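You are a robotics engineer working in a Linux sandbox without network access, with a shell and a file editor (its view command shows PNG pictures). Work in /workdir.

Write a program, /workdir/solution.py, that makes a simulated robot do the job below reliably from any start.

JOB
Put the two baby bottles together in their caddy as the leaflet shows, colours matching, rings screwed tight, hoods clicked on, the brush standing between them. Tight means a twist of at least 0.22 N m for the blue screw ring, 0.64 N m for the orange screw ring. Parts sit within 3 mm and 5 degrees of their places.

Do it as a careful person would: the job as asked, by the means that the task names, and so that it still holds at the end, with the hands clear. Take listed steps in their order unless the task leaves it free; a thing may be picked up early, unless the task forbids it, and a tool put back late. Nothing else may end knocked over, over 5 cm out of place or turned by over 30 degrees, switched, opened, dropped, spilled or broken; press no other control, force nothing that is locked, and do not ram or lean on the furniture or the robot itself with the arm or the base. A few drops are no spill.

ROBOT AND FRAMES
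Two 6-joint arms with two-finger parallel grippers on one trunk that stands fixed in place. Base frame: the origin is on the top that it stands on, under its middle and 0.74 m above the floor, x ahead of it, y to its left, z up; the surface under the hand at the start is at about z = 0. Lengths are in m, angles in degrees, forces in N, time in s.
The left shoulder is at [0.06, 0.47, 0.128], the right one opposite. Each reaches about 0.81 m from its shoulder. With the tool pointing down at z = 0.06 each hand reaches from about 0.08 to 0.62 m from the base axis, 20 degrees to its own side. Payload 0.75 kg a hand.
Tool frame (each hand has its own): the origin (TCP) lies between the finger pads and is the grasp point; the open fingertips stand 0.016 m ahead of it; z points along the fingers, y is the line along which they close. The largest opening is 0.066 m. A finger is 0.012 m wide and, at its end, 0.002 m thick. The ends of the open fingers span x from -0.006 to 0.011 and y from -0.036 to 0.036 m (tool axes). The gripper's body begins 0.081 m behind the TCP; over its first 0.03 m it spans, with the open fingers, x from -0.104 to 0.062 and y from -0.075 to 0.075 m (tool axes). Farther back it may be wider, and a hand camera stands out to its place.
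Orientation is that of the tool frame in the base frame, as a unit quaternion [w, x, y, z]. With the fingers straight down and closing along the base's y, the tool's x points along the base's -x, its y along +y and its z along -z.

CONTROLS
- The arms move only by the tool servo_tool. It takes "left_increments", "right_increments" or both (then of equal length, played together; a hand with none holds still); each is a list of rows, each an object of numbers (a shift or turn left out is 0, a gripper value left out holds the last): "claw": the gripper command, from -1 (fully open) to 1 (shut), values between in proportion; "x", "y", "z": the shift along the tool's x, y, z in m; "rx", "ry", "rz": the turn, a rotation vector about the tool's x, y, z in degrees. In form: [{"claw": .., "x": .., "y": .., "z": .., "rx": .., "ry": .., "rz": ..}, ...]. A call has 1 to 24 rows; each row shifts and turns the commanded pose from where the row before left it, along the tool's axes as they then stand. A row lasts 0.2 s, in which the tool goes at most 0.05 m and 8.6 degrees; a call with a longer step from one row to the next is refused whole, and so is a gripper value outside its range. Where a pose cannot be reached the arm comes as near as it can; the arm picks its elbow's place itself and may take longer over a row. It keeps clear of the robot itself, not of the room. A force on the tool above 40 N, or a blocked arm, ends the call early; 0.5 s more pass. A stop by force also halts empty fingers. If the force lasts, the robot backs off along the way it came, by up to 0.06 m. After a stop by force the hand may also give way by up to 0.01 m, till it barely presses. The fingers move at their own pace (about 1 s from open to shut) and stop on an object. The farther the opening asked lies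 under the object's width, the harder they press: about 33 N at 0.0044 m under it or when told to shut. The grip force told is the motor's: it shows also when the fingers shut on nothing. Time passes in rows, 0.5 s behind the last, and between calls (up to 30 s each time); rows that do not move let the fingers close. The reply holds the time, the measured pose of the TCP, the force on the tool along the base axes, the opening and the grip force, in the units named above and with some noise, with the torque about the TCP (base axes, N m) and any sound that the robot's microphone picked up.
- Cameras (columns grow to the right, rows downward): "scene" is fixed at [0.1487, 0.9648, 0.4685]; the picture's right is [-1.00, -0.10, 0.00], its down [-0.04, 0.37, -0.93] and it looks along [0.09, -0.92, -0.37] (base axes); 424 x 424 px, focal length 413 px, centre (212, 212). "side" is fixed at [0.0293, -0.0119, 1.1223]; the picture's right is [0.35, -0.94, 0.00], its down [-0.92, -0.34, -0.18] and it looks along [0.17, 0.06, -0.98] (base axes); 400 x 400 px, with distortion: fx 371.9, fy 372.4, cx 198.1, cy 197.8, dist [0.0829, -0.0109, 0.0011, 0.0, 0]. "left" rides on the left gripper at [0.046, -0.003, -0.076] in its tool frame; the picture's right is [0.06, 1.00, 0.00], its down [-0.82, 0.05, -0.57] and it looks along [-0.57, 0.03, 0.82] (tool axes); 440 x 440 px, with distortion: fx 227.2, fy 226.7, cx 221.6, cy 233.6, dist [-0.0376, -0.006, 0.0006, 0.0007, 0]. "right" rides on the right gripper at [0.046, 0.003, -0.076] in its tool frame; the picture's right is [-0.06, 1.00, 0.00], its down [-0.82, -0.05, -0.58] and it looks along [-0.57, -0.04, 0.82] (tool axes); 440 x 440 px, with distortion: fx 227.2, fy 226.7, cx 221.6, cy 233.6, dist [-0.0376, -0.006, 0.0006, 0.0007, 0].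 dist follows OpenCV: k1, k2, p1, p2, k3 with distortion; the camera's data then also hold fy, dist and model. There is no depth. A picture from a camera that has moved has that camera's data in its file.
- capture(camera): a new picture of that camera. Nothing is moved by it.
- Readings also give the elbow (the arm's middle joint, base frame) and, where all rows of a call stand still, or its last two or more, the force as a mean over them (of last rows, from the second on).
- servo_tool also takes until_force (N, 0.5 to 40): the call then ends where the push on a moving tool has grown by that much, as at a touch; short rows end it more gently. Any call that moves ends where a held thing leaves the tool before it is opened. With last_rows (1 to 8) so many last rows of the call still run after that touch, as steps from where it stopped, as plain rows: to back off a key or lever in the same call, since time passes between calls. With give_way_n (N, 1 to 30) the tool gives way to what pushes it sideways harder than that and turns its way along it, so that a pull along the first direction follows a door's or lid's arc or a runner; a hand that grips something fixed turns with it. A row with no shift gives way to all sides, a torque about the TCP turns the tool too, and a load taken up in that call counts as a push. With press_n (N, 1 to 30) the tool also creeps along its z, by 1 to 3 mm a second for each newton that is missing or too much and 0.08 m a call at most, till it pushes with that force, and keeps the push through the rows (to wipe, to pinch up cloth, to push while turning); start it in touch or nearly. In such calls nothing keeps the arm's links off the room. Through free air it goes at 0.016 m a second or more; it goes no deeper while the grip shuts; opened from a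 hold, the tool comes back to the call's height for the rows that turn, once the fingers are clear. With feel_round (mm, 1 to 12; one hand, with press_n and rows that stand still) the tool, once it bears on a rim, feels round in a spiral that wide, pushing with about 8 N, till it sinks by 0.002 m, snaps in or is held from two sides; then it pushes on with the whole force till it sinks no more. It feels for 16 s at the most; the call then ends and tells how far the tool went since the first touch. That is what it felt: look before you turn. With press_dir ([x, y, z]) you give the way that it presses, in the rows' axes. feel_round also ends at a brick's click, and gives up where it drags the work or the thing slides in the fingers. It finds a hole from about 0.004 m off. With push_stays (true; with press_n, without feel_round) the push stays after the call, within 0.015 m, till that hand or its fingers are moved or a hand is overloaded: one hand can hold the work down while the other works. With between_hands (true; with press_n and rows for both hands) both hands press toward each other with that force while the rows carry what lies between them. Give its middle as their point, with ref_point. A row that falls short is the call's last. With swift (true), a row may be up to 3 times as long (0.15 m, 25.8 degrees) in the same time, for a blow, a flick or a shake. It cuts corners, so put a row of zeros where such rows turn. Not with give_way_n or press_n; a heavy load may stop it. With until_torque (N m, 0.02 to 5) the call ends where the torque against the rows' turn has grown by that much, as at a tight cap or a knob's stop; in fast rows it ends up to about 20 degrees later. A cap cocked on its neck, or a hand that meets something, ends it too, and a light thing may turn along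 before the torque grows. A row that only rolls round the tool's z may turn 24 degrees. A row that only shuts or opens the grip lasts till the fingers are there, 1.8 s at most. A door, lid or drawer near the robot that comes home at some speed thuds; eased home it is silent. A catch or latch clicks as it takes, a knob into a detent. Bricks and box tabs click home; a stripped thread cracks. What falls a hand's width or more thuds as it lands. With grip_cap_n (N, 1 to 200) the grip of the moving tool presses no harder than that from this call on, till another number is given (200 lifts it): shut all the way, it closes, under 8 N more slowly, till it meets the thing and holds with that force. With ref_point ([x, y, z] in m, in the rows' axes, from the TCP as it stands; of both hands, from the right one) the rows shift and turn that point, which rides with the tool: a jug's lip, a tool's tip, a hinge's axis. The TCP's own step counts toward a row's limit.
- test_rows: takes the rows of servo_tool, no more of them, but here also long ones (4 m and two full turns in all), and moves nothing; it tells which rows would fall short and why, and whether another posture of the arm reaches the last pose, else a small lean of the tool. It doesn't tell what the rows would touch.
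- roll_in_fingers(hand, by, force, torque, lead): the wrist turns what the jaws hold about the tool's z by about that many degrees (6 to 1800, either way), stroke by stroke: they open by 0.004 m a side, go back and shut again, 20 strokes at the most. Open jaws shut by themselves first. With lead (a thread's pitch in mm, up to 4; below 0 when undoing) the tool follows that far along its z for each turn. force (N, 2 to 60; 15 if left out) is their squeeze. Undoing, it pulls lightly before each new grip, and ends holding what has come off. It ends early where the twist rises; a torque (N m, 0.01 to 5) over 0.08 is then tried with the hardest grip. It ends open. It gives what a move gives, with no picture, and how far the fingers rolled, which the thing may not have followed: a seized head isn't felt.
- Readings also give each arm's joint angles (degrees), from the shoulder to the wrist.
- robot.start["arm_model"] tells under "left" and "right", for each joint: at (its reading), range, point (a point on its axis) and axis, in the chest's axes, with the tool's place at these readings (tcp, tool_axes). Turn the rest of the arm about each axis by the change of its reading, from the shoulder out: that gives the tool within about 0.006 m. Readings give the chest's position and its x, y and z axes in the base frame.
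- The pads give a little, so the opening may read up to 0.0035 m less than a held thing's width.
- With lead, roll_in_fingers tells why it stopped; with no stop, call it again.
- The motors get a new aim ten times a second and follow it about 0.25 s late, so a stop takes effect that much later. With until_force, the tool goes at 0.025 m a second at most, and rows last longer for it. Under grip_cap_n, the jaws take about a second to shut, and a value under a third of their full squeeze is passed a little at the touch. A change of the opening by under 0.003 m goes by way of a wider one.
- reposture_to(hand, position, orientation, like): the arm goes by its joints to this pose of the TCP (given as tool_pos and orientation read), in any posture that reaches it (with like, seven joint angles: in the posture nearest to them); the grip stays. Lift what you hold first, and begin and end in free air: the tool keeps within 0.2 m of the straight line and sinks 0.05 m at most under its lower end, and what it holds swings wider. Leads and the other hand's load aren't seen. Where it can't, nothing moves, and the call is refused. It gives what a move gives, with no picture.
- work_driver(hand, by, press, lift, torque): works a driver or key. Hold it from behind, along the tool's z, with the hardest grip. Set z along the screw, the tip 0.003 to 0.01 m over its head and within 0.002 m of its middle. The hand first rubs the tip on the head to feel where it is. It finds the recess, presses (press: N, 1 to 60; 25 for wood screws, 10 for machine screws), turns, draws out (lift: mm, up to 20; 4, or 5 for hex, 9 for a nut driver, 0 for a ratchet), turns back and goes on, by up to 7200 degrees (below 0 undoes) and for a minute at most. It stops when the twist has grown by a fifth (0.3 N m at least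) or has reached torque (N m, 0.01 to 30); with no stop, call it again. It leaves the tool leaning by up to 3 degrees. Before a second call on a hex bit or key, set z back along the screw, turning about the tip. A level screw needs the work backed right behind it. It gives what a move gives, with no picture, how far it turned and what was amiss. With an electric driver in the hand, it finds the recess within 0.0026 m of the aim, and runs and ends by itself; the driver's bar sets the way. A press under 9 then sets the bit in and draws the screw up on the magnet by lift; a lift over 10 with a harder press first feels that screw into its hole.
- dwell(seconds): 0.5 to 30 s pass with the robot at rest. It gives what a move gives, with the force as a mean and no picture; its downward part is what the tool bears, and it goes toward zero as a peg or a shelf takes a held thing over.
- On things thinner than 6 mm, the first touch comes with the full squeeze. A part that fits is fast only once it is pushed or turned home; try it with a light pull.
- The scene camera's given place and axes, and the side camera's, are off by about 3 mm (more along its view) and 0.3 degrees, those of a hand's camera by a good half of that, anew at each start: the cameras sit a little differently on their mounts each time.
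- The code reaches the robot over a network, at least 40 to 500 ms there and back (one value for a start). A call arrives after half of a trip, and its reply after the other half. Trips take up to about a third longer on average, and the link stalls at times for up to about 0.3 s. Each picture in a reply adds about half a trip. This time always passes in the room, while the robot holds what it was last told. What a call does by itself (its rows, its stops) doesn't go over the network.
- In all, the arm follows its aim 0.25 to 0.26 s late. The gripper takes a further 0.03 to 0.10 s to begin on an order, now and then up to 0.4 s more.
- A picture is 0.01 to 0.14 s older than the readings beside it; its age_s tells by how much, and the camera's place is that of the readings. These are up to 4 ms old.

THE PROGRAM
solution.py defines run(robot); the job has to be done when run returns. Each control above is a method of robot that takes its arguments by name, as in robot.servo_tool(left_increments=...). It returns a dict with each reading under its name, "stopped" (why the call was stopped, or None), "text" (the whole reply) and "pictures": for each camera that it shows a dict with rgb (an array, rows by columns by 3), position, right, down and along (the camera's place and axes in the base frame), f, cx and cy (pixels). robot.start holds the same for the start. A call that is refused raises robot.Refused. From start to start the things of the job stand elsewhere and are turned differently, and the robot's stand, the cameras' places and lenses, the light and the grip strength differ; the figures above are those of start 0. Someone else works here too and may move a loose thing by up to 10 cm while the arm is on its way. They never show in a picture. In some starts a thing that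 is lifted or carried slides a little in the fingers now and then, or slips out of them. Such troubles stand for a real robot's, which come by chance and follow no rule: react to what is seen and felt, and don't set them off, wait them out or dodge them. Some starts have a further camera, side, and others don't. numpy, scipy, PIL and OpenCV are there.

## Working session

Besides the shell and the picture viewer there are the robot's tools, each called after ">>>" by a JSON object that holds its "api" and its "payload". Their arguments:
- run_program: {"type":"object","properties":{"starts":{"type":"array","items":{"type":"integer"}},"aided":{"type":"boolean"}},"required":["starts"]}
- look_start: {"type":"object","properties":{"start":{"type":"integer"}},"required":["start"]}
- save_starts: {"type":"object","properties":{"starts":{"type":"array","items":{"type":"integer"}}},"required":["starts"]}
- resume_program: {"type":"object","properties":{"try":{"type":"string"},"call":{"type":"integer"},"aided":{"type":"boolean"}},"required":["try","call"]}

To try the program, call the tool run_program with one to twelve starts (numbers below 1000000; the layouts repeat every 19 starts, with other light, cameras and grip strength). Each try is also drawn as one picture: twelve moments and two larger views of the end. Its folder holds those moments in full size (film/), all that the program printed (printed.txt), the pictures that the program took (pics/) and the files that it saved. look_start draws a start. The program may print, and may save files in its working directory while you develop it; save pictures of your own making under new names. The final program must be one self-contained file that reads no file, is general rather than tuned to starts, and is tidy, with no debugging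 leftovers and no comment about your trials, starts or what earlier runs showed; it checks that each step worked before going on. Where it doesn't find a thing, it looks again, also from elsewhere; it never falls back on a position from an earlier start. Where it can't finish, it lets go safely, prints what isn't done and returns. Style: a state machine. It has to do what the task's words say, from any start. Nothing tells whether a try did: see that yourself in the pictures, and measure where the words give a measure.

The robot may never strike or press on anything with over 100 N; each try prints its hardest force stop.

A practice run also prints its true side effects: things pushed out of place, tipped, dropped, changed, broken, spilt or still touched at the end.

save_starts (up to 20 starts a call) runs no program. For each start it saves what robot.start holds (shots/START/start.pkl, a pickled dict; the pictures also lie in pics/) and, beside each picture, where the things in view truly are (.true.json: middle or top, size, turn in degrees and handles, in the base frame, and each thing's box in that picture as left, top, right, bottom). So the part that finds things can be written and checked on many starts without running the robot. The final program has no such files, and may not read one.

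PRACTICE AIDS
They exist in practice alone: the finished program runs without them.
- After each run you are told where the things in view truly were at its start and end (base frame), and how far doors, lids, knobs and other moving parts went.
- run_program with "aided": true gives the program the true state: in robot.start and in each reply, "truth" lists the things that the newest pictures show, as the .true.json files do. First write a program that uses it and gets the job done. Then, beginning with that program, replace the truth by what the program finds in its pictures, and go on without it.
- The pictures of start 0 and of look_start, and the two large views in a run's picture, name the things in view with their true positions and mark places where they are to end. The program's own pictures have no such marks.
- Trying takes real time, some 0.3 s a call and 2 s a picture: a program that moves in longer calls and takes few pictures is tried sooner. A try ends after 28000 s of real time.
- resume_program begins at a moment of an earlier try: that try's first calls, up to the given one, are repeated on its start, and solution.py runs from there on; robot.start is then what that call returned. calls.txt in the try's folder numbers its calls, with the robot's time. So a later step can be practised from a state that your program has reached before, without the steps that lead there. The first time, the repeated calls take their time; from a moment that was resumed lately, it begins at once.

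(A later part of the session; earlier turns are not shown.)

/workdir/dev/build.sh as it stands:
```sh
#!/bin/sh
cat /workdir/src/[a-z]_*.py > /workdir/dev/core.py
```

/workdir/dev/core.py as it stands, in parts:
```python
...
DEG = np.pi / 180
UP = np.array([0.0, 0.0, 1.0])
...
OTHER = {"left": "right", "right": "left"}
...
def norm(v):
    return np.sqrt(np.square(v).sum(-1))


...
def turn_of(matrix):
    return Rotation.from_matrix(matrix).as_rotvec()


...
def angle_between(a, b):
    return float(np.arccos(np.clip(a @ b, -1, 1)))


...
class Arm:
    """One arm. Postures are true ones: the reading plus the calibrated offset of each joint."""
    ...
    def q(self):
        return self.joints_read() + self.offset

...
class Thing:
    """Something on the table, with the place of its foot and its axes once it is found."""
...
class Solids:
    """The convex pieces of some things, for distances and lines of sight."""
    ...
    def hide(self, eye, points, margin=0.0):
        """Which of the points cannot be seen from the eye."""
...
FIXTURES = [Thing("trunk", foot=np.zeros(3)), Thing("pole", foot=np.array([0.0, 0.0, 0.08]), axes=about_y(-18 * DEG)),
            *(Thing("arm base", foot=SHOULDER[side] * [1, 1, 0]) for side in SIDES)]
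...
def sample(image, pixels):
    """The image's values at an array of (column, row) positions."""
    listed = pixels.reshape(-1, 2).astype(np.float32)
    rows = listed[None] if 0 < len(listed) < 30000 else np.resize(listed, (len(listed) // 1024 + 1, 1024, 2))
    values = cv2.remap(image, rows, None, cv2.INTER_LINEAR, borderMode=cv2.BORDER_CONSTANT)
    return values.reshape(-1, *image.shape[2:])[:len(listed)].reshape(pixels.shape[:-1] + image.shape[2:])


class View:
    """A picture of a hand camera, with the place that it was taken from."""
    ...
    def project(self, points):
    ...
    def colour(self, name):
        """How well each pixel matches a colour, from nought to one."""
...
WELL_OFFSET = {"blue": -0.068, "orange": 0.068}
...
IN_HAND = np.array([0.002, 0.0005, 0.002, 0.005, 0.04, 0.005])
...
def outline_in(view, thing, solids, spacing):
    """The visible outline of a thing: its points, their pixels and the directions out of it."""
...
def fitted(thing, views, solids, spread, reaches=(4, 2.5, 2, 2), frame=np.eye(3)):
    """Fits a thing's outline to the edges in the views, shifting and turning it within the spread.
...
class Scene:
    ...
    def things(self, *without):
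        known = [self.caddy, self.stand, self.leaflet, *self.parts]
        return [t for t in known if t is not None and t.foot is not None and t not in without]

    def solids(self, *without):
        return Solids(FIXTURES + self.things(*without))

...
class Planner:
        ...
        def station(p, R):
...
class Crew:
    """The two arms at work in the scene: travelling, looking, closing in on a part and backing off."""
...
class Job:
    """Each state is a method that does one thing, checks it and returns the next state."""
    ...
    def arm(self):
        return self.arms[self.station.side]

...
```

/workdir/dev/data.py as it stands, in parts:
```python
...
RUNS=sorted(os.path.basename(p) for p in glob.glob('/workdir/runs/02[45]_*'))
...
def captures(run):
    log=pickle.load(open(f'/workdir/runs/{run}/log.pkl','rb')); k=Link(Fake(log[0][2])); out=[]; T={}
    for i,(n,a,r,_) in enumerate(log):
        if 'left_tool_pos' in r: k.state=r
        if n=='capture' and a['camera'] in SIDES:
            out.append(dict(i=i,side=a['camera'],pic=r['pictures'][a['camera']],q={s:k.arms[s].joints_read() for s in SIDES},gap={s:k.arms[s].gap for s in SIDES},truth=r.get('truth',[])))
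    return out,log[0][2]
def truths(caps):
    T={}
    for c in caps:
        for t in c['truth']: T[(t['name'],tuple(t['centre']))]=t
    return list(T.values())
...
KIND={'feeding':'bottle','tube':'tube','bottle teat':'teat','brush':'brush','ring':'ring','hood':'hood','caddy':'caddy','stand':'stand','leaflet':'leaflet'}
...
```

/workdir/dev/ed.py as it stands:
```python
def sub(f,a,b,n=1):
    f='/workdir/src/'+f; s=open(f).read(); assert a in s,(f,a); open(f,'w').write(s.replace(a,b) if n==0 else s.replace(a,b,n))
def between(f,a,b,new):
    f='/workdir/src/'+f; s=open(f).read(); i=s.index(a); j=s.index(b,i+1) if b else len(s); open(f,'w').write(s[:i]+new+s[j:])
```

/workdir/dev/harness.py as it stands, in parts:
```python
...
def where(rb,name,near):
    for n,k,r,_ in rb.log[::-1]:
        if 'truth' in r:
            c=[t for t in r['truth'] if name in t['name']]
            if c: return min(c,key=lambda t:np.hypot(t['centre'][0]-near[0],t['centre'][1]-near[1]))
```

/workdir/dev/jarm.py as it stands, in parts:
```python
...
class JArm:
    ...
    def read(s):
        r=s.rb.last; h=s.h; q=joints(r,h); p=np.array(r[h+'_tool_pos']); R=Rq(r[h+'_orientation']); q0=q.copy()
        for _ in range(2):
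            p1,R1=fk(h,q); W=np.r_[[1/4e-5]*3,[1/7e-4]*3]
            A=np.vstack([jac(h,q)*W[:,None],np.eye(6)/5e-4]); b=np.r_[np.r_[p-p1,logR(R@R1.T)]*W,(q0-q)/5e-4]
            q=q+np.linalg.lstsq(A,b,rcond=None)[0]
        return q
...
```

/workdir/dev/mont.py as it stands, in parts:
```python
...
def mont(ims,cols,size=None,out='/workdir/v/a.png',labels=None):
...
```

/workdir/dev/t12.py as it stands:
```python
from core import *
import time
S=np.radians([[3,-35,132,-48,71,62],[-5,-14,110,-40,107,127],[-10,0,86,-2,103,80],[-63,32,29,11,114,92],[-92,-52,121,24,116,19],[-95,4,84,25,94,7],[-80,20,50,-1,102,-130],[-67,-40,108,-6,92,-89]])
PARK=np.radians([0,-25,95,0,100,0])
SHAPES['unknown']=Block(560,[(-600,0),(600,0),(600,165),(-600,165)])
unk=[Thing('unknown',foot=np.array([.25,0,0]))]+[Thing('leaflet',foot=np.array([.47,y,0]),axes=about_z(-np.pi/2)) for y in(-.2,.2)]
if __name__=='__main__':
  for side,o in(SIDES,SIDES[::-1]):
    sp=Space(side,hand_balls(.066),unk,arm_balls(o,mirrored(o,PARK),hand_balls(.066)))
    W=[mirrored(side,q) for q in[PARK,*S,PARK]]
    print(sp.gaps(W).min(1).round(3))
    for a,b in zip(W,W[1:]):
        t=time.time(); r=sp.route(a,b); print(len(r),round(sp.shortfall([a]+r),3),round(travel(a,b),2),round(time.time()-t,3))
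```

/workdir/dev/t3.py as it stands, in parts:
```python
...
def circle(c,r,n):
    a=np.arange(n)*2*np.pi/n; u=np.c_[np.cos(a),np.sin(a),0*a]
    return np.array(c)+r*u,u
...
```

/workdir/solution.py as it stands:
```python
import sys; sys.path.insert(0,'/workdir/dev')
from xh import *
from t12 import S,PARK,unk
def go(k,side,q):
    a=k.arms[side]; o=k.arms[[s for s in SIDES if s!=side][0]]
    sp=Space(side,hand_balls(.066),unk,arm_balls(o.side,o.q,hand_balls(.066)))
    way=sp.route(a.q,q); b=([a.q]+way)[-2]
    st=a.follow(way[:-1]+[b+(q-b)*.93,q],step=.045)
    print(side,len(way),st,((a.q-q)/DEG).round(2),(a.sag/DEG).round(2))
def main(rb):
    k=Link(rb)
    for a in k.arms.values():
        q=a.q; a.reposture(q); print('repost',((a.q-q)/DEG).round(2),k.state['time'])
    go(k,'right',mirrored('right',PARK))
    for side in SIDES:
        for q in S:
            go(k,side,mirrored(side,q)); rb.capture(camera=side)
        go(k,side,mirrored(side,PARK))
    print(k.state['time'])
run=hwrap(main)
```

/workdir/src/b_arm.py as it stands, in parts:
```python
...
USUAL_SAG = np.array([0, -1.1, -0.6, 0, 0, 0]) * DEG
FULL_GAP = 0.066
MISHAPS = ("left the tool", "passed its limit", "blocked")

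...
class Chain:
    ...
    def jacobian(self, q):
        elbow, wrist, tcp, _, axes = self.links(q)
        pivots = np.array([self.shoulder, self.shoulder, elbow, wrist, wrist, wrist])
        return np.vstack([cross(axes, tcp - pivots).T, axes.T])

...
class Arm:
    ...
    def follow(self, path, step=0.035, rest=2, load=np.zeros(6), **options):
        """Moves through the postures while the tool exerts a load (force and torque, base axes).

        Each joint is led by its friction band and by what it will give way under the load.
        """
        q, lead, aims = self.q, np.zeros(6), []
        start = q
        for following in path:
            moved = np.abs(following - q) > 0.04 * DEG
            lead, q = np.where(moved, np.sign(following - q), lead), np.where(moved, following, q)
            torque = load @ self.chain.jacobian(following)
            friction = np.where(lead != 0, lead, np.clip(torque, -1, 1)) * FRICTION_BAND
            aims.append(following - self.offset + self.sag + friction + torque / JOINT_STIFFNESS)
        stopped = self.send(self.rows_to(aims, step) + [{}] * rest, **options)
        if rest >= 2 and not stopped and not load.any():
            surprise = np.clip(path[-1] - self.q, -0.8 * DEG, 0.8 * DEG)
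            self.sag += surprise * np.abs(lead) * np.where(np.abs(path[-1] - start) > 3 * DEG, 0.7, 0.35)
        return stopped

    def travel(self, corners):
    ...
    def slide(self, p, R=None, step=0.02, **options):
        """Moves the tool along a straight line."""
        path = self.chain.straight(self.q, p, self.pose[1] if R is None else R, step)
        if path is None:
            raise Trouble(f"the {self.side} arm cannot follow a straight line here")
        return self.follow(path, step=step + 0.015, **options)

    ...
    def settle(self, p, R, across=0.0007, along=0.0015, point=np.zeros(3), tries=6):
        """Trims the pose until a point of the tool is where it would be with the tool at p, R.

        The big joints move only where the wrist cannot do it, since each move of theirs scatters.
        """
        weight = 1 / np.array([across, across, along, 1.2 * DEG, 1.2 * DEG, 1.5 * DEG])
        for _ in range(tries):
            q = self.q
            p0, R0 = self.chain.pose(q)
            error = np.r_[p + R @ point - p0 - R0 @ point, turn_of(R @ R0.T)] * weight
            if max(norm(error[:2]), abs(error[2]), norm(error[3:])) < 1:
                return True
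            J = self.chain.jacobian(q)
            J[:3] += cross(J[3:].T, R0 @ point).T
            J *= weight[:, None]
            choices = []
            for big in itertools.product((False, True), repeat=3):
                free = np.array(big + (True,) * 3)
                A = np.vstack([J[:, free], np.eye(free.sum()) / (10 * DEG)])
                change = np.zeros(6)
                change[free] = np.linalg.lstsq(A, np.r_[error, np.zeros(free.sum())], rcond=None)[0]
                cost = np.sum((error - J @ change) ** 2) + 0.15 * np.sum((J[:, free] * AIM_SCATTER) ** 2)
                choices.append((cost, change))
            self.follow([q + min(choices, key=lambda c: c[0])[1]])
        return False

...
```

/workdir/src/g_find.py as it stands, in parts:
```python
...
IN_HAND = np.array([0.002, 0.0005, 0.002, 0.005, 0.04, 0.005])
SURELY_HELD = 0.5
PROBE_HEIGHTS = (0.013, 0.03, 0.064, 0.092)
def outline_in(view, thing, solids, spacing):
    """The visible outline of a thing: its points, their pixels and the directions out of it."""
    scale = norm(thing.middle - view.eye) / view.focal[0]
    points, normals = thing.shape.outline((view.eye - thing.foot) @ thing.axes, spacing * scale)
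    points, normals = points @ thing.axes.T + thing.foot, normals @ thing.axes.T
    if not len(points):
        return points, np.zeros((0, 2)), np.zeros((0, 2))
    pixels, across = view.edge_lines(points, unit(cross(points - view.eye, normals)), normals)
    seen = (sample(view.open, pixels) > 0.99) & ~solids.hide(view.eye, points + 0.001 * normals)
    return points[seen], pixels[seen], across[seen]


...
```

```bash
cd /workdir; df -h . | tail -1; du -sh runs; ls runs/025_start38 runs/025_start38/pics | head -20; cat > dev/debug.py <<'E'


# ===== development appendix =====
import pickle, sys, time, traceback, copy
class _Log:
    def __init__(s, robot):
        s._r = robot; s.start = robot.start; s.Refused = robot.Refused; s.log = []; s.n = 0; s.pics = 0; s.truth = {}; s.last_truth = []
    def __getattr__(s, n):
        f = getattr(s._r, n)
        def g(**k):
            r = f(**k); s.n += 1
            slim = {a: b for a, b in r.items() if a != 'pictures'}
            if n == 'capture':
                s.pics += 1
                pic = dict(r['pictures'][k['camera']]); pic['rgb'] = cv2.imencode('.png', pic['rgb'])[1]; slim['pic'] = pic
                s.last_truth = r.get('truth', [])
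            s.log.append((n, k, slim))
            if r.get('stopped'): _say('   STOP', s.n, r['stopped'][:110])
            for l in r['text'].splitlines():
                if l.startswith('heard') or 'out of reach' in l: _say('   ', s.n, l[:150])
            return r
        return g
_out = None; _notes = []; _J = None
def _say(*a): print(*a, file=_out, flush=True)
def _mm(v): return np.round(np.asarray(v) * 1000, 1).tolist()
_NAME = {'bottle': 'feeding', 'tube': 'tube', 'teat': 'teat', 'ring': 'ring', 'hood': 'hood', 'brush': 'brush', 'caddy': 'caddy'}
def _true(part):
    c = [t for t in _J.crew.link.robot.last_truth if _NAME[part.kind] in t['name'] and 'stand' not in t['name'] and (part.colour not in WELL_OFFSET or part.colour in t['name'])]
    return min(c, key=lambda t: norm(np.array(t['centre']) - part.middle)) if c else None
def _cmp(part):
    t = _true(part); tilt = angle_between(part.axis, UP) / DEG
    if t is None: return 'tilt %.1f' % tilt
    g = _J.gauge; c = g[1] @ (np.array(t['centre']) - g[0]) + g[2]
    return 'err %s tilt %.1f/%s' % (_mm(part.middle - c), tilt, t['tilt'])
def _note(kind, views, **k):
    _notes.append(dict(kind=kind, views=[v.ref for v in views], truth=_J.crew.link.robot.last_truth, gauge=_J.gauge, things=copy.deepcopy([(t.kind, t.colour, t.foot, t.axes) for t in _J.scene.things()]), **k))
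def _pose(t): return (t.kind, t.colour, t.foot.copy(), t.axes.copy())
def _patch():
    look = Crew.look
    def look2(s, arm):
        v = look(s, arm); v.ref = (len(s.link.robot.log) - 1, arm.side, v.joints, arm.gap, arm.errors.copy(), v.grey); return v
    Crew.look = look2
    hf = held_fit
    def hf2(part, view, solids):
        pose, sup = hf(part, view, solids); R = view.tool[1]
        _say('    held pic', _J.crew.link.robot.pics, 'sup %.2f' % sup, 'shift', _mm(R.T @ (pose.middle - part.middle)), 'swing %.1f' % (turn_of(pose.axes @ part.axes.T) @ R[:, 1] / DEG), 'gap', view.ref[3], _cmp(pose))
        _note('held', [view], part=_pose(part), fit=_pose(pose)); return pose, sup
    globals()['held_fit'] = hf2
    bf = best_fit
    def bf2(guesses, views, solids, reach=0.024):
        pose, sup = bf(guesses, views, solids, reach); who = sys._getframe(1).f_code.co_name
        if reach < 0.02:
            part = guesses[0][0]
            _say('    %s pic' % who, _J.crew.link.robot.pics, 'sup %.2f' % sup, *(('shift', _mm(pose.middle - part.middle), _cmp(pose)) if pose else ()))
            _note(who, views, part=_pose(part), fit=pose and _pose(pose))
        return pose, sup
    globals()['best_fit'] = bf2
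    tc = tracked_caddy
    def tc2(caddy, views, solids):
        c, f, n = tc(caddy, views, solids)
        _say('    caddy %d/%d' % (f, n), _mm(c.foot - caddy.foot)[:2], '%.2f' % (turn_of(c.axes @ caddy.axes.T)[2] / DEG)); return c, f, n
    globals()['tracked_caddy'] = tc2
    def state(name):
        f = getattr(Job, name)
        def g(s):
            rb = s.crew.link.robot; _say('%s  [call %d pic %d t=%.0f real %.0f]' % (name, rb.n, rb.pics, s.crew.link.state['time'], time.time() - s.t0), s.slot if name not in ('choose',) else '')
            try: r = f(s)
            except Trouble as t: _say('  TROUBLE', t); raise
            finally:
                if name == 'survey' and s.scene.caddy is not None:
                    T = [t for n, k, r_ in rb.log for t in r_.get('truth', []) if 'caddy' in t['name']]
                    if T: s.gauge = (np.array(T[-1]['centre']) * [1, 1, 0], np.eye(3), s.scene.caddy.foot.copy()); _say('  gauge', _mm(s.gauge[2] - s.gauge[0]))
            if name == 'choose' and r == s.approach: _say('  plan', s.part, s.station.side, 'tilt %.0f cost %.1f' % (s.station.grip.tilt / DEG, s.station.cost), 'seat' if s.to_seat else 'RELAY', _mm(s.part.middle))
            if name == 'grasp': _say('    gap', s.arm.gap, 'foot in tool', _mm(s.station.grip.held.foot))
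            return r
        g.__name__ = name; setattr(Job, name, g)
    for n in _STATES: state(n)
    tw = Arm.twist
    def tw2(s):
        o = s.link.arms[OTHER[s.side]]; _say('      twist', s.side, tw.fget(s), tw.fget(o), 'F', np.round(s.force, 1), np.round(o.force, 1), 'q5 %.0f' % (s.q[5] / DEG), 'tool', _mm(s.pose[0]), _mm(o.pose[0])); return tw.fget(s)
    Arm.twist = property(tw2)
_STATES = [n for n in 'begin survey search choose approach grasp carry put_down check_rest check_seat centre run_down tighten click inspect finish recover give_up'.split() if hasattr(Job, n)]
def run(robot):
    global _out, _J
    _out = open('out.txt', 'w'); rb = _Log(robot); _patch(); _J = Job(rb); _J.t0 = time.time(); _J.gauge = (np.zeros(3), np.eye(3), np.zeros(3))
    if '_hook' in globals(): _hook(_J)
    try: _J.run()
    except Exception: traceback.print_exc(file=_out); traceback.print_exc()
    finally:
        _say('END calls', rb.n, 'pics', rb.pics, 'real %.0f' % (time.time() - _J.t0), 'cpu %.0f' % time.process_time()); pickle.dump((rb.log, _notes), open('notes.pkl', 'wb'))
E
cat > dev/mk.sh <<'E'
#!/bin/sh
# development build: sources + appendix (+ optional hook file)
sh /workdir/dev/build.sh; cat /workdir/dev/core.py /workdir/dev/debug.py "$@" > /workdir/solution.py
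E
sh dev/mk.sh; python -c "import solution"
```

```text
/dev/vda        252G  2.2G   79G   3% /
594M	runs
runs/025_start38:
calls.txt
film
film.png
log.pkl
out.txt
pics
printed.txt
solution.py

runs/025_start38/pics:
000_left.json
000_left.png
000_right.json
000_right.png
000_scene.json
000_scene.png
000_side.json
000_side.png
006_left.json
```

>>> {"api": "run_program", "payload": {"starts": [0], "aided": true}}

```text
start 0: the program ran to its end; ended at 2124 s after 950 calls; force stops 0; side effects: none; picture: runs/026_start0/film.png
truly, at the start (base frame, m): bottle caddy middle [0.302, 0.014, 0.015], turned -94.0 degrees; blue feeding bottle middle [0.402, 0.244, 0.059], turned -108.0 degrees; green vent tube middle [0.456, 0.125, 0.038], turned 84.0 degrees; bottle teat middle [0.234, 0.235, 0.022], turned -96.0 degrees; orange feeding bottle middle [0.428, -0.167, 0.059], turned 155.0 degrees; green vent tube middle [0.476, -0.089, 0.038], turned -93.0 degrees; bottle teat middle [0.092, -0.043, 0.022], turned -161.0 degrees; teat brush middle [0.423, 0.041, 0.082], turned -76.0 degrees; blue screw ring middle [0.127, 0.245, 0.014], turned 82.0 degrees; blue bottle hood middle [0.341, 0.386, 0.025], turned -40.0 degrees; orange screw ring middle [0.179, -0.265, 0.014], turned -74.0 degrees; orange bottle hood middle [0.465, -0.278, 0.025], turned 5.0 degrees; drip stand middle [0.423, 0.041, 0.035], turned -76.0 degrees; leaflet middle [0.632, 0.112, 0.133], turned -92.0 degrees
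truly, at the end (base frame, m): bottle caddy middle [0.302, 0.014, 0.015], turned -94.0 degrees; blue feeding bottle middle [0.336, 0.06, 0.057], turned 130.0 degrees; green vent tube middle [0.478, 0.13, 0.014], turned 90.0 degrees; bottle teat middle [0.234, 0.235, 0.022], turned -96.0 degrees; orange feeding bottle middle [0.428, -0.167, 0.059], turned 155.0 degrees; green vent tube middle [0.476, -0.089, 0.038], turned -93.0 degrees; bottle teat middle [0.092, -0.043, 0.022], turned -161.0 degrees; teat brush middle [0.433, 0.045, 0.082], turned -84.0 degrees; blue screw ring middle [0.127, 0.245, 0.014], turned 82.0 degrees; blue bottle hood middle [0.341, 0.386, 0.025], turned -40.0 degrees; orange screw ring middle [0.179, -0.265, 0.014], turned -74.0 degrees; orange bottle hood middle [0.465, -0.278, 0.025], turned 5.0 degrees; mug middle [0.64, -0.5, 0.048], turned -82.0 degrees
put_down: the left arm cannot follow a straight line here
check_seat: the blue bottle is not in its place
search: not found: blue bottle
search: not found: blue bottle
search: not found: blue bottle
search: not found: blue bottle
search: not found: blue bottle
search: not found: blue bottle
search: not found: blue bottle
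search: not found: blue bottle
search: not found: blue bottle
search: not found: blue bottle
search: not found: blue bottle
search: not found: blue bottle
search: not found: blue bottle
search: not found: blue bottle
search: not found: blue bottle
search: not found: blue bottle
search: not found: blue bottle
search: not found: blue bottle
search: not found: blue bottle
search: not found: blue bottle
search: not found: blue bottle
search: not found: blue bottle
search: not found: blue bottle
Not done: blue bottle, orange bottle, blue tube, orange tube, blue teat, orange teat, blue ring, orange ring, blue hood, orange hood, brush
```

```bash
cd /workdir; head -50 runs/026_start0/out.txt | cut -c1-200; tail -1 runs/026_start0/out.txt
```

```text
begin  [call 0 pic 0 t=0 real 0] None
survey  [call 2 pic 0 t=2 real 2] None
  gauge [-0.6, 1.5, 0.0]
choose  [call 38 pic 16 t=68 real 92] 
  plan blue bottle left tilt 0 cost 0.2 seat [401.3, 245.3, 59.0]
approach  [call 38 pic 16 t=68 real 92] ('bottle', 'blue')
    confirm pic 17 sup 0.81 shift [-0.4, 0.2, 0.0] err [-0.5, 0.0, 0.0] tilt 0.0/0
grasp  [call 42 pic 17 t=89 real 109] ('bottle', 'blue')
    confirm pic 18 sup 0.51 shift [0.1, 0.1, 0.0] err [-0.4, 0.1, 0.0] tilt 0.0/0
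    gap 0.0409 foot in tool [1.8, -0.0, 118.1]
carry  [call 47 pic 18 t=97 real 117] ('bottle', 'blue')
put_down  [call 49 pic 18 t=102 real 123] ('bottle', 'blue')
    held pic 19 sup 0.68 shift [-28.8, -0.2, -5.7] swing -39.8 gap 0.0406 err [14.8, -24.9, 9.4] tilt 39.4/1
    caddy 106/108 [0.1, 0.3] 0.06
    51 left hand out of reach, approached as far as the arm can: row 4 (row 4: joint 5 at its end (1 is at the shoulder); short by 0.008 m and 6.0 degrees)
  TROUBLE the left arm cannot follow a straight line here
recover  [call 52 pic 19 t=105 real 129] ('bottle', 'blue')
carry  [call 52 pic 19 t=105 real 129] ('bottle', 'blue')
put_down  [call 53 pic 19 t=110 real 138] ('bottle', 'blue')
    held pic 20 sup 0.45 shift [29.6, 0.3, 9.0] swing 40.9 gap 0.0406 err [0.7, -0.3, 0.6] tilt 39.4/39
    caddy 170/171 [-0.4, -0.1] 0.04
    held pic 21 sup 0.50 shift [-27.3, -0.1, -4.5] swing -40.5 gap 0.0406 err [-18.4, -16.1, 12.1] tilt 43.3/10
    caddy 123/146 [0.2, 0.2] -0.03
check_seat  [call 74 pic 21 t=141 real 184] ('bottle', 'blue')
    caddy 333/388 [0.4, -0.2] -0.02
    check_seat pic 23 sup 0.00
  TROUBLE the blue bottle is not in its place
recover  [call 79 pic 23 t=148 real 193] ('bottle', 'blue')
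choose  [call 79 pic 23 t=148 real 193] 
search  [call 79 pic 23 t=148 real 193] ('bottle', 'blue')
    caddy 1297/1673 [-0.1, 0.3] -0.04
    caddy 2796/3645 [-0.1, -0.3] -0.03
  TROUBLE not found: blue bottle
recover  [call 121 pic 39 t=229 real 322] ('bottle', 'blue')
choose  [call 121 pic 39 t=229 real 322] 
search  [call 121 pic 39 t=229 real 322] ('bottle', 'blue')
    132 left hand out of reach, approached as far as the arm can: row 10 (row 10: joint 5 at its end (1 is at the shoulder); short by 0.031 m and 4.0 degrees)
    caddy 1310/1657 [-0.1, -0.1] 0.00
    caddy 2876/3619 [-0.0, -0.1] 0.03
  TROUBLE not found: blue bottle
recover  [call 163 pic 55 t=316 real 459] ('bottle', 'blue')
choose  [call 163 pic 55 t=316 real 459] 
search  [call 163 pic 55 t=316 real 459] ('bottle', 'blue')
    caddy 1384/1727 [0.0, 0.4] 0.00
    caddy 2976/3748 [0.1, -0.3] 0.01
  TROUBLE not found: blue bottle
recover  [call 199 pic 71 t=400 real 573] ('bottle', 'blue')
choose  [call 199 pic 71 t=400 real 573] 
search  [call 199 pic 71 t=400 real 573] ('bottle', 'blue')
    caddy 1383/1732 [-0.1, 0.4] 0.03
END calls 950 pics 391 real 3040 cpu 504
```

View /workdir/runs/026_start0/film.png

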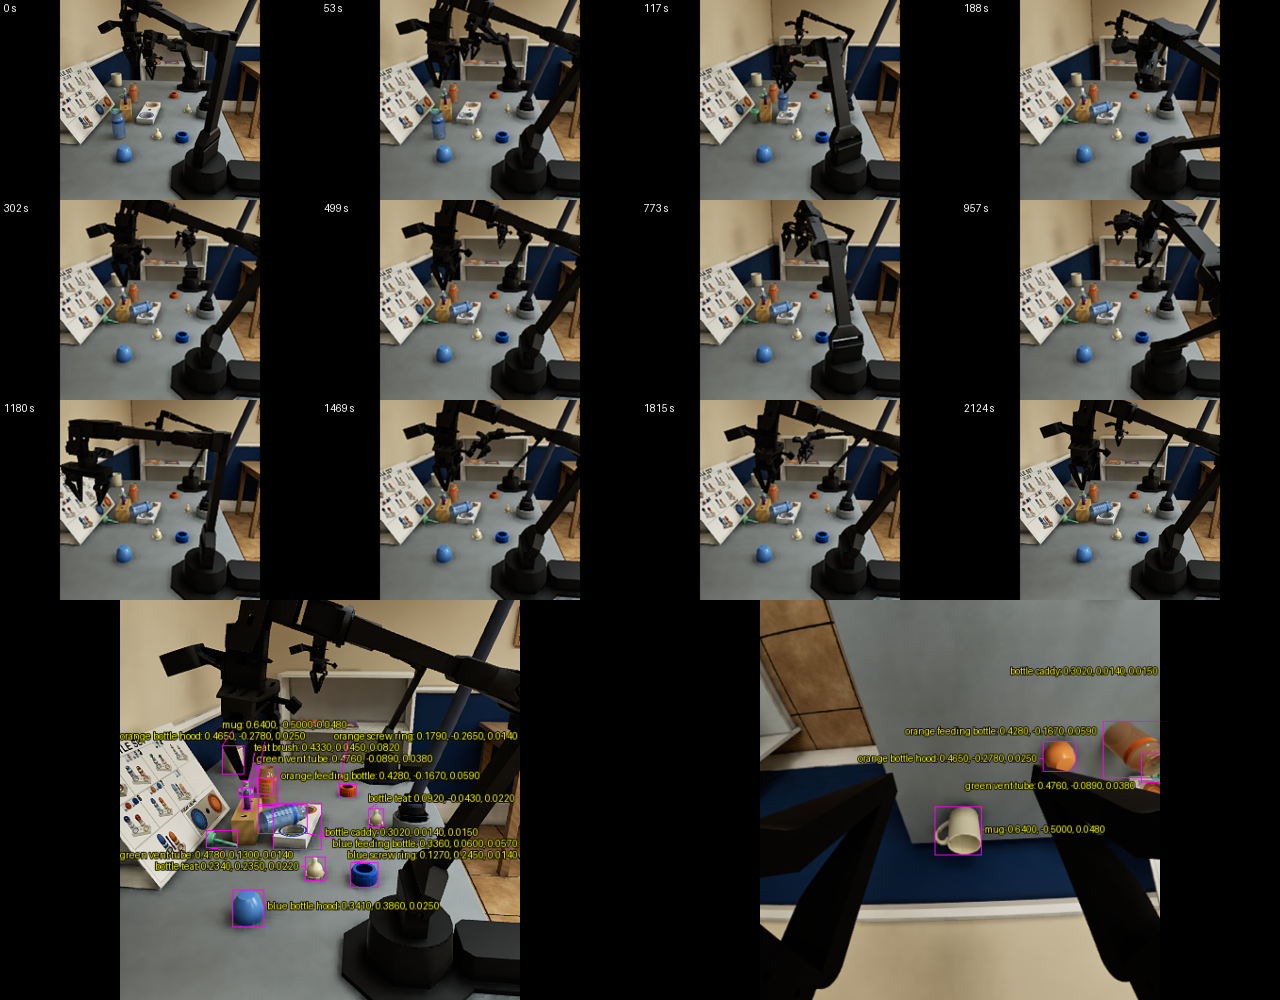

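```bash
cd /workdir/dev; export OMP_NUM_THREADS=1 OPENBLAS_NUM_THREADS=1; cat > nt.py <<'E'
from core import *
import pickle,glob,os,sys,time
from mont import mont
np.set_printoptions(suppress=True,linewidth=220,precision=2)
def load(run):
    return pickle.load(open(glob.glob(f'/workdir/runs/{run}*/notes.pkl')[0],'rb'))
def view_of(log,ref):
    i,side,joints,gap,errors,grey=ref; pic=dict(log[i][2]['pic']); pic['rgb']=cv2.imdecode(pic['rgb'],-1)
    v=View(pic,side,joints,gap,errors); v.grey=grey; return v
def thing(t): return Thing(*t)
def others(n,part):
    T=[thing(t) for t in n['things']]; same=[t for t in T if (t.kind,t.colour)==(part.kind,part.colour)]
    if same: T.remove(min(same,key=lambda t:norm(t.middle-part.middle)))
    return Solids(FIXTURES+T)
def draw(v,poses,solids,k=2,box=None):
    im=cv2.resize(v.rgb.astype(np.uint8),None,fx=k,fy=k,interpolation=cv2.INTER_CUBIC)
    for p,c in zip(poses,((255,255,0),(255,0,0),(0,255,0))):
        if p is None: continue
        for x,y in outline_in(v,p,solids,4.0)[1]: cv2.circle(im,(int((x+.5)*k),int((y+.5)*k)),1,c,-1)
    if box:
        c=np.clip((v.project(poses[0].middle)*k).astype(int),box*k,440*k-box*k); im=im[c[1]-box*k:c[1]+box*k,c[0]-box*k:c[0]+box*k]
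    return im
E
grep -n "def mont" -A12 mont.py; python - <<'E'
from nt import *
import collections
log,N=load('026'); ims=[]
for n in N[:3]:
    v=view_of(log,n['views'][0]); p=thing(n['part']); S=others(n,p); ims.append(draw(v,[p,thing(n['fit'])],S))
    print(n['kind'],fitted(p,[v],S,IN_HAND,(6,4,2.5,2),v.tool[1])[1])
ims.append(cv2.resize((v.colour('blue')[...,None]*[255,255,255]).astype(np.uint8),(880,880)))
mont(ims,2,700)
from data import *
names=collections.defaultdict(set)
for r in RUNS:
    for t in truths(captures(r)[0]):
        if not any(a in t['name'] for a in KIND): names[t['name']].add((r[9:],*t['centre']))
print(dict(names))
E
```

```text
2:def mont(ims,cols,size=None,out='/workdir/v/a.png',labels=None):
3-    o=[]
4-    for i,im in enumerate(ims):
5-        im=np.ascontiguousarray(im)
6-        if size: im=cv2.resize(im,(size,int(size*im.shape[0]/im.shape[1])),interpolation=cv2.INTER_CUBIC)
7-        else: im=im.copy()
8-        if labels is not None: cv2.putText(im,str(labels[i]),(4,16),0,0.55,(255,255,0),1,cv2.LINE_AA)
9-        o.append(im)
10-    while len(o)%cols: o.append(np.zeros_like(o[0]))
11-    cv2.imwrite(out,np.vstack([np.hstack(o[i:i+cols]) for i in range(0,len(o),cols)])[...,::-1])
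12-def pics(run):
13-    log=pickle.load(open(f'/workdir/runs/{run}/log.pkl','rb')); out=[]; last=log[0][2]
14-    for i,(n,k,r,note) in enumerate(log):
confirm 0.8305586444363291
confirm 0.6042323360621101
held 0.4462528903750784
{'mug': {('48', 0.59, -0.6, 0.048), ('52', 0.59, -0.6, 0.048), ('41', 0.64, -0.55, 0.048), ('54', 0.64, -0.6, 0.048), ('38', 0.64, -0.5, 0.048), ('39', 0.64, -0.6, 0.048), ('56', 0.54, -0.6, 0.048), ('7', 0.59, -0.5, 0.048), ('6', 0.54, -0.55, 0.048), ('50', 0.64, -0.55, 0.048), ('46', 0.64, -0.6, 0.048)}}
```

View /workdir/v/a.png

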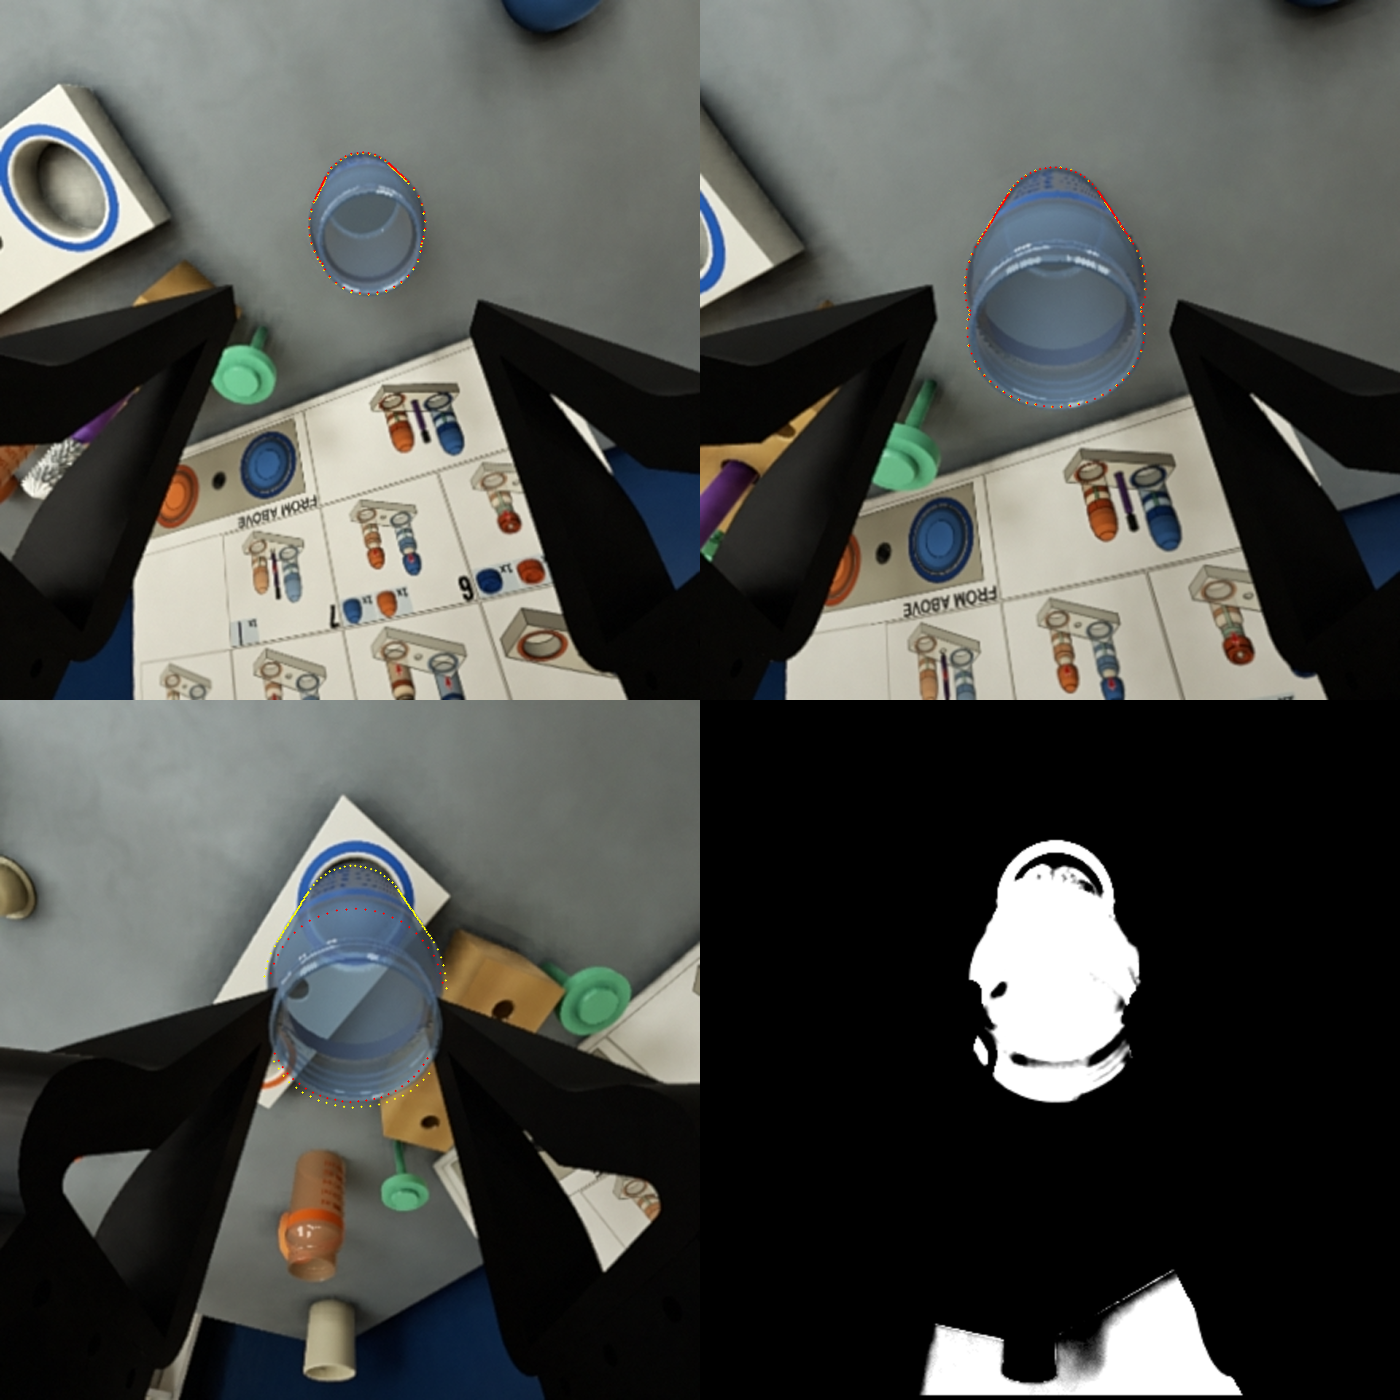

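```bash
cd /workdir/dev; export OMP_NUM_THREADS=1 OPENBLAS_NUM_THREADS=1; python - <<'E'
from ed import *
sub('g_find.py','''    seen = (sample(view.open, pixels) > 0.99) & ~solids.hide(view.eye, points + 0.001 * normals)
    return''','''    seen = np.flatnonzero((sample(view.open, pixels) > 0.99) & ~solids.hide(view.eye, points + 0.001 * normals))
    seen = seen[np.unique(pixels[seen] // spacing @ [1, 1000], return_index=True)[1]]
    return''')
sub('g_find.py','SURELY_HELD = 0.5','SURELY_HELD = 0.0')
sub('b_arm.py','''            self.sag += surprise * np.abs(lead) * np.where(np.abs(path[-1] - start) > 3 * DEG, 0.7, 0.35)
''','''            self.sag += surprise * np.abs(lead) * np.where(np.abs(path[-1] - start) > 3 * DEG, 0.7, 0.35)
            self.sag = np.clip(self.sag, USUAL_SAG - SAG_RANGE, USUAL_SAG + SAG_RANGE)
''')
sub('b_arm.py','FULL_GAP = 0.066\n','SAG_RANGE = np.array([0.6, 1.4, 1.2, 0.8, 0.8, 0.8]) * DEG\nFULL_GAP = 0.066\n')
sub('b_arm.py','''            J = self.chain.jacobian(q)
''','''            if norm(p - p0) > 0.012 or norm(turn_of(R @ R0.T)) > 5 * DEG:
                self.slide(p, R)
                continue
            J = self.chain.jacobian(q)
''')
s=open('debug.py').read()
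s=s.replace('''            try: r = f(s)
''','''            if time.time() - s.t0 > _CAP or s.troubles > _TROUBLES: raise RuntimeError('development cap')
            try: r = f(s)
''').replace("_out = None;","_CAP = 1500; _TROUBLES = 3; _out = None;")
s=s.replace("            r = f(**k); s.n += 1\n","            t0 = time.time(); r = f(**k); s.n += 1; s.spent[n == 'capture'] += time.time() - t0\n").replace("s.last_truth = []\n","s.last_truth = []; s.spent = [0, 0]\n",1).replace("'cpu %.0f' % time.process_time())","'cpu %.0f' % time.process_time(), 'moves/pics', np.round(rb.spent))")
open('debug.py','w').write(s)
E
sh mk.sh; python - <<'E'
from nt import *
log,N=load('026')
for n in N[:5]:
    v=view_of(log,n['views'][0]); p=thing(n['part']); S=others(n,p); f,s=fitted(p,[v],S,IN_HAND,(6,4,2.5,2),v.tool[1])
    print(n['kind'],s,v.tool[1].T@(f.middle-p.middle)*1000,np.degrees(angle_between(f.axis,p.axis)))
E
```

```text
confirm 0.8146011766704602 [ 0.49  0.03 -0.72] 0.10407165464039259
confirm 0.6567496026771317 [-0.1   0.09 -0.58] 0.19040070083518526
held 0.46628613387955703 [0.36 0.07 2.51] 0.6371548974297846
held 0.27809460973443517 [ 0.87  0.26 -0.34] 0.04453072586268711
held 0.2727480677384198 [-2.    0.4   3.36] 1.3625679304693945
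```

>>> {"api": "run_program", "payload": {"starts": [0,1,2,3], "aided": true}}

```text
start 0: the program ran to its end; ended at 322 s after 194 calls; force stops 0; side effects: none; picture: runs/027_start0/film.png
truly, at the start (base frame, m): bottle caddy middle [0.302, 0.014, 0.015], turned -94.0 degrees; blue feeding bottle middle [0.402, 0.244, 0.059], turned -108.0 degrees; green vent tube middle [0.456, 0.125, 0.038], turned 84.0 degrees; bottle teat middle [0.234, 0.235, 0.022], turned -96.0 degrees; orange feeding bottle middle [0.428, -0.167, 0.059], turned 155.0 degrees; green vent tube middle [0.476, -0.089, 0.038], turned -93.0 degrees; bottle teat middle [0.092, -0.043, 0.022], turned -161.0 degrees; teat brush middle [0.423, 0.041, 0.082], turned -76.0 degrees; blue screw ring middle [0.127, 0.245, 0.014], turned 82.0 degrees; blue bottle hood middle [0.341, 0.386, 0.025], turned -40.0 degrees; orange screw ring middle [0.179, -0.265, 0.014], turned -74.0 degrees; orange bottle hood middle [0.465, -0.278, 0.025], turned 5.0 degrees; drip stand middle [0.423, 0.041, 0.035], turned -76.0 degrees; leaflet middle [0.632, 0.112, 0.133], turned -92.0 degrees
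truly, at the end (base frame, m): bottle caddy middle [0.302, 0.014, 0.015], turned -94.0 degrees; blue feeding bottle middle [0.306, 0.082, 0.067], turned -123.0 degrees; green vent tube middle [0.456, 0.125, 0.038], turned 84.0 degrees; bottle teat middle [0.234, 0.235, 0.022], turned -96.0 degrees; orange feeding bottle middle [0.297, -0.054, 0.067], turned 172.0 degrees; green vent tube middle [0.476, -0.089, 0.038], turned -93.0 degrees; bottle teat middle [0.092, -0.043, 0.022], turned -161.0 degrees; teat brush middle [0.423, 0.041, 0.082], turned -76.0 degrees; blue screw ring middle [0.127, 0.245, 0.014], turned 82.0 degrees; blue bottle hood middle [0.341, 0.386, 0.025], turned -40.0 degrees; orange screw ring middle [0.179, -0.265, 0.014], turned -74.0 degrees; orange bottle hood middle [0.465, -0.278, 0.025], turned 5.0 degrees; drip stand middle [0.423, 0.041, 0.035], turned -76.0 degrees; leaflet middle [0.632, 0.112, 0.133], turned -92.0 degrees; mug middle [0.64, -0.5, 0.048], turned -82.0 degrees
put_down: the orange bottle does not go down to its place
put_down: the orange bottle does not go down to its place
grasp: the green tube is not between the fingers
grasp: the green tube is not between the fingers
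Traceback (most recent call last):
  File "solution.py", line 1917, in run
    try: _J.run()
         ~~~~~~^^
  File "solution.py", line 1563, in run
    state = state()
  File "solution.py", line 1896, in g
    if time.time() - s.t0 > _CAP or s.troubles > _TROUBLES: raise RuntimeError('development cap')
                                                            ^^^^^^^^^^^^^^^^^^^^^^^^^^^^^^^^^^^^^
RuntimeError: development cap

start 1: the program ran to its end; ended at 1115 s after 603 calls; force stops 0; side effects: none; picture: runs/027_start1/film.png
truly, at the start (base frame, m): bottle caddy middle [0.259, -0.048, 0.015], turned -89.0 degrees; blue feeding bottle middle [0.377, 0.107, 0.059], turned 6.0 degrees; green vent tube middle [0.395, 0.0, 0.049], turned 68.0 degrees; bottle teat middle [0.027, 0.202, 0.022], turned -101.0 degrees; orange feeding bottle middle [0.402, -0.255, 0.059], turned -104.0 degrees; green vent tube middle [0.471, 0.056, 0.038], turned -174.0 degrees; bottle teat middle [0.156, -0.161, 0.022], turned -45.0 degrees; teat brush middle [0.39, -0.087, 0.082], turned -110.0 degrees; blue screw ring middle [0.248, 0.157, 0.014], turned 22.0 degrees; blue bottle hood middle [0.35, 0.219, 0.025], turned 95.0 degrees; orange screw ring middle [0.254, -0.34, 0.014], turned 129.0 degrees; orange bottle hood middle [0.409, -0.34, 0.025], turned 72.0 degrees; drip stand middle [0.39, -0.087, 0.035], turned -110.0 degrees; leaflet middle [0.623, -0.01, 0.133], turned -93.0 degrees
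truly, at the end (base frame, m): bottle caddy middle [0.259, -0.048, 0.015], turned -89.0 degrees; blue feeding bottle middle [0.257, 0.019, 0.067], turned -29.0 degrees; green vent tube middle [0.261, -0.117, 0.102], turned -161.0 degrees; bottle teat middle [0.257, 0.018, 0.157], turned -152.0 degrees; orange feeding bottle middle [0.261, -0.117, 0.067], turned 44.0 degrees; green vent tube middle [0.257, 0.019, 0.102], turned 105.0 degrees; bottle teat middle [0.261, -0.117, 0.157], turned 71.0 degrees; teat brush middle [0.39, -0.087, 0.082], turned -110.0 degrees; blue screw ring middle [0.257, 0.019, 0.129], turned -152.0 degrees; blue bottle hood middle [0.257, 0.019, 0.16], turned 95.0 degrees; orange screw ring middle [0.261, -0.117, 0.129], turned 97.0 degrees; orange bottle hood middle [0.261, -0.117, 0.16], turned 103.0 degrees; drip stand middle [0.39, -0.087, 0.035], turned -110.0 degrees; leaflet middle [0.623, -0.01, 0.133], turned -93.0 degrees
approach: the purple brush is not where it was
approach: the purple brush is not where it was
approach: the purple brush is not where it was
approach: the purple brush is not where it was
Traceback (most recent call last):
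  File "solution.py", line 1917, in run
    try: _J.run()
         ~~~~~~^^
  File "solution.py", line 1563, in run
    state = state()
  File "solution.py", line 1896, in g
    if time.time() - s.t0 > _CAP or s.troubles > _TROUBLES: raise RuntimeError('development cap')
                                                            ^^^^^^^^^^^^^^^^^^^^^^^^^^^^^^^^^^^^^
RuntimeError: development cap

start 2: the program ran to its end; ended at 320 s after 169 calls; force stops 0; side effects: none; picture: runs/027_start2/film.png
truly, at the start (base frame, m): bottle caddy middle [0.28, -0.109, 0.015], turned -90.0 degrees; blue feeding bottle middle [0.376, 0.016, 0.059], turned -101.0 degrees; green vent tube middle [0.462, -0.018, 0.038], turned 160.0 degrees; bottle teat middle [0.242, 0.217, 0.022], turned -170.0 degrees; orange feeding bottle middle [0.404, -0.317, 0.059], turned -119.0 degrees; green vent tube middle [0.461, 0.082, 0.038], turned 167.0 degrees; bottle teat middle [0.166, -0.098, 0.022], turned 20.0 degrees; teat brush middle [0.381, -0.114, 0.082], turned -94.0 degrees; blue screw ring middle [0.158, 0.038, 0.014], turned 20.0 degrees; blue bottle hood middle [0.402, 0.161, 0.025], turned 97.0 degrees; orange screw ring middle [0.266, -0.305, 0.014], turned 116.0 degrees; orange bottle hood middle [0.366, -0.431, 0.025], turned 95.0 degrees; drip stand middle [0.381, -0.114, 0.035], turned -94.0 degrees; leaflet middle [0.619, -0.119, 0.133], turned -94.0 degrees
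truly, at the end (base frame, m): bottle caddy middle [0.28, -0.109, 0.015], turned -90.0 degrees; blue feeding bottle middle [0.279, -0.042, 0.067], turned -117.0 degrees; green vent tube middle [0.458, 0.047, 0.038], turned -121.0 degrees; bottle teat middle [0.242, 0.217, 0.022], turned -170.0 degrees; orange feeding bottle middle [0.279, -0.177, 0.067], turned -89.0 degrees; green vent tube middle [0.279, -0.043, 0.102], turned 136.0 degrees; bottle teat middle [0.166, -0.098, 0.022], turned 20.0 degrees; teat brush middle [0.381, -0.114, 0.082], turned -94.0 degrees; blue screw ring middle [0.158, 0.038, 0.014], turned 20.0 degrees; blue bottle hood middle [0.402, 0.161, 0.025], turned 97.0 degrees; orange screw ring middle [0.266, -0.305, 0.014], turned 116.0 degrees; orange bottle hood middle [0.366, -0.431, 0.025], turned 95.0 degrees; drip stand middle [0.381, -0.114, 0.035], turned -94.0 degrees
grasp: the green tube is not between the fingers
choose: no arm can bring the green tube to its place
choose: no arm can bring the green tube to its place
choose: no arm can bring the green tube to its place
Traceback (most recent call last):
  File "solution.py", line 1917, in run
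    try: _J.run()
         ~~~~~~^^
  File "solution.py", line 1563, in run
    state = state()
  File "solution.py", line 1896, in g
    if time.time() - s.t0 > _CAP or s.troubles > _TROUBLES: raise RuntimeError('development cap')
                                                            ^^^^^^^^^^^^^^^^^^^^^^^^^^^^^^^^^^^^^
RuntimeError: development cap

start 3: the program ran to its end; ended at 282 s after 142 calls; force stops 0; side effects: none; picture: runs/027_start3/film.png
truly, at the start (base frame, m): bottle caddy middle [0.286, -0.03, 0.015], turned -93.0 degrees; blue feeding bottle middle [0.439, 0.164, 0.059], turned -121.0 degrees; green vent tube middle [0.18, -0.098, 0.038], turned -32.0 degrees; bottle teat middle [0.165, 0.27, 0.022], turned -8.0 degrees; orange feeding bottle middle [0.263, -0.201, 0.059], turned -102.0 degrees; green vent tube middle [0.459, 0.262, 0.038], turned -149.0 degrees; bottle teat middle [0.059, -0.156, 0.022], turned -17.0 degrees; teat brush middle [0.435, -0.053, 0.082], turned -95.0 degrees; blue screw ring middle [0.268, 0.217, 0.014], turned -39.0 degrees; blue bottle hood middle [0.373, 0.303, 0.025], turned 73.0 degrees; orange screw ring middle [0.192, -0.297, 0.014], turned -83.0 degrees; orange bottle hood middle [0.412, -0.293, 0.025], turned -61.0 degrees; drip stand middle [0.435, -0.053, 0.035], turned -95.0 degrees; leaflet middle [0.607, -0.031, 0.133], turned -90.0 degrees
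truly, at the end (base frame, m): bottle caddy middle [0.286, -0.03, 0.015], turned -93.0 degrees; blue feeding bottle middle [0.495, 0.238, 0.027], turned -68.0 degrees; green vent tube middle [0.18, -0.098, 0.038], turned -32.0 degrees; bottle teat middle [0.165, 0.27, 0.022], turned -8.0 degrees; orange feeding bottle middle [0.263, -0.201, 0.059], turned -102.0 degrees; green vent tube middle [0.459, 0.262, 0.038], turned -149.0 degrees; bottle teat middle [0.059, -0.156, 0.022], turned -17.0 degrees; teat brush middle [0.435, -0.053, 0.082], turned -95.0 degrees; blue screw ring middle [0.268, 0.217, 0.014], turned -39.0 degrees; blue bottle hood middle [0.373, 0.303, 0.025], turned 73.0 degrees; orange screw ring middle [0.192, -0.297, 0.014], turned -83.0 degrees; orange bottle hood middle [0.412, -0.293, 0.025], turned -61.0 degrees
carry: stopped in row 6 (left hand): the held thing left the tool
grasp: the blue bottle is not between the fingers
grasp: the blue bottle is not between the fingers
grasp: the left arm cannot follow a straight line here
Traceback (most recent call last):
  File "solution.py", line 1917, in run
    try: _J.run()
         ~~~~~~^^
  File "solution.py", line 1563, in run
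    state = state()
  File "solution.py", line 1896, in g
    if time.time() - s.t0 > _CAP or s.troubles > _TROUBLES: raise RuntimeError('development cap')
                                                            ^^^^^^^^^^^^^^^^^^^^^^^^^^^^^^^^^^^^^
RuntimeError: development cap
```

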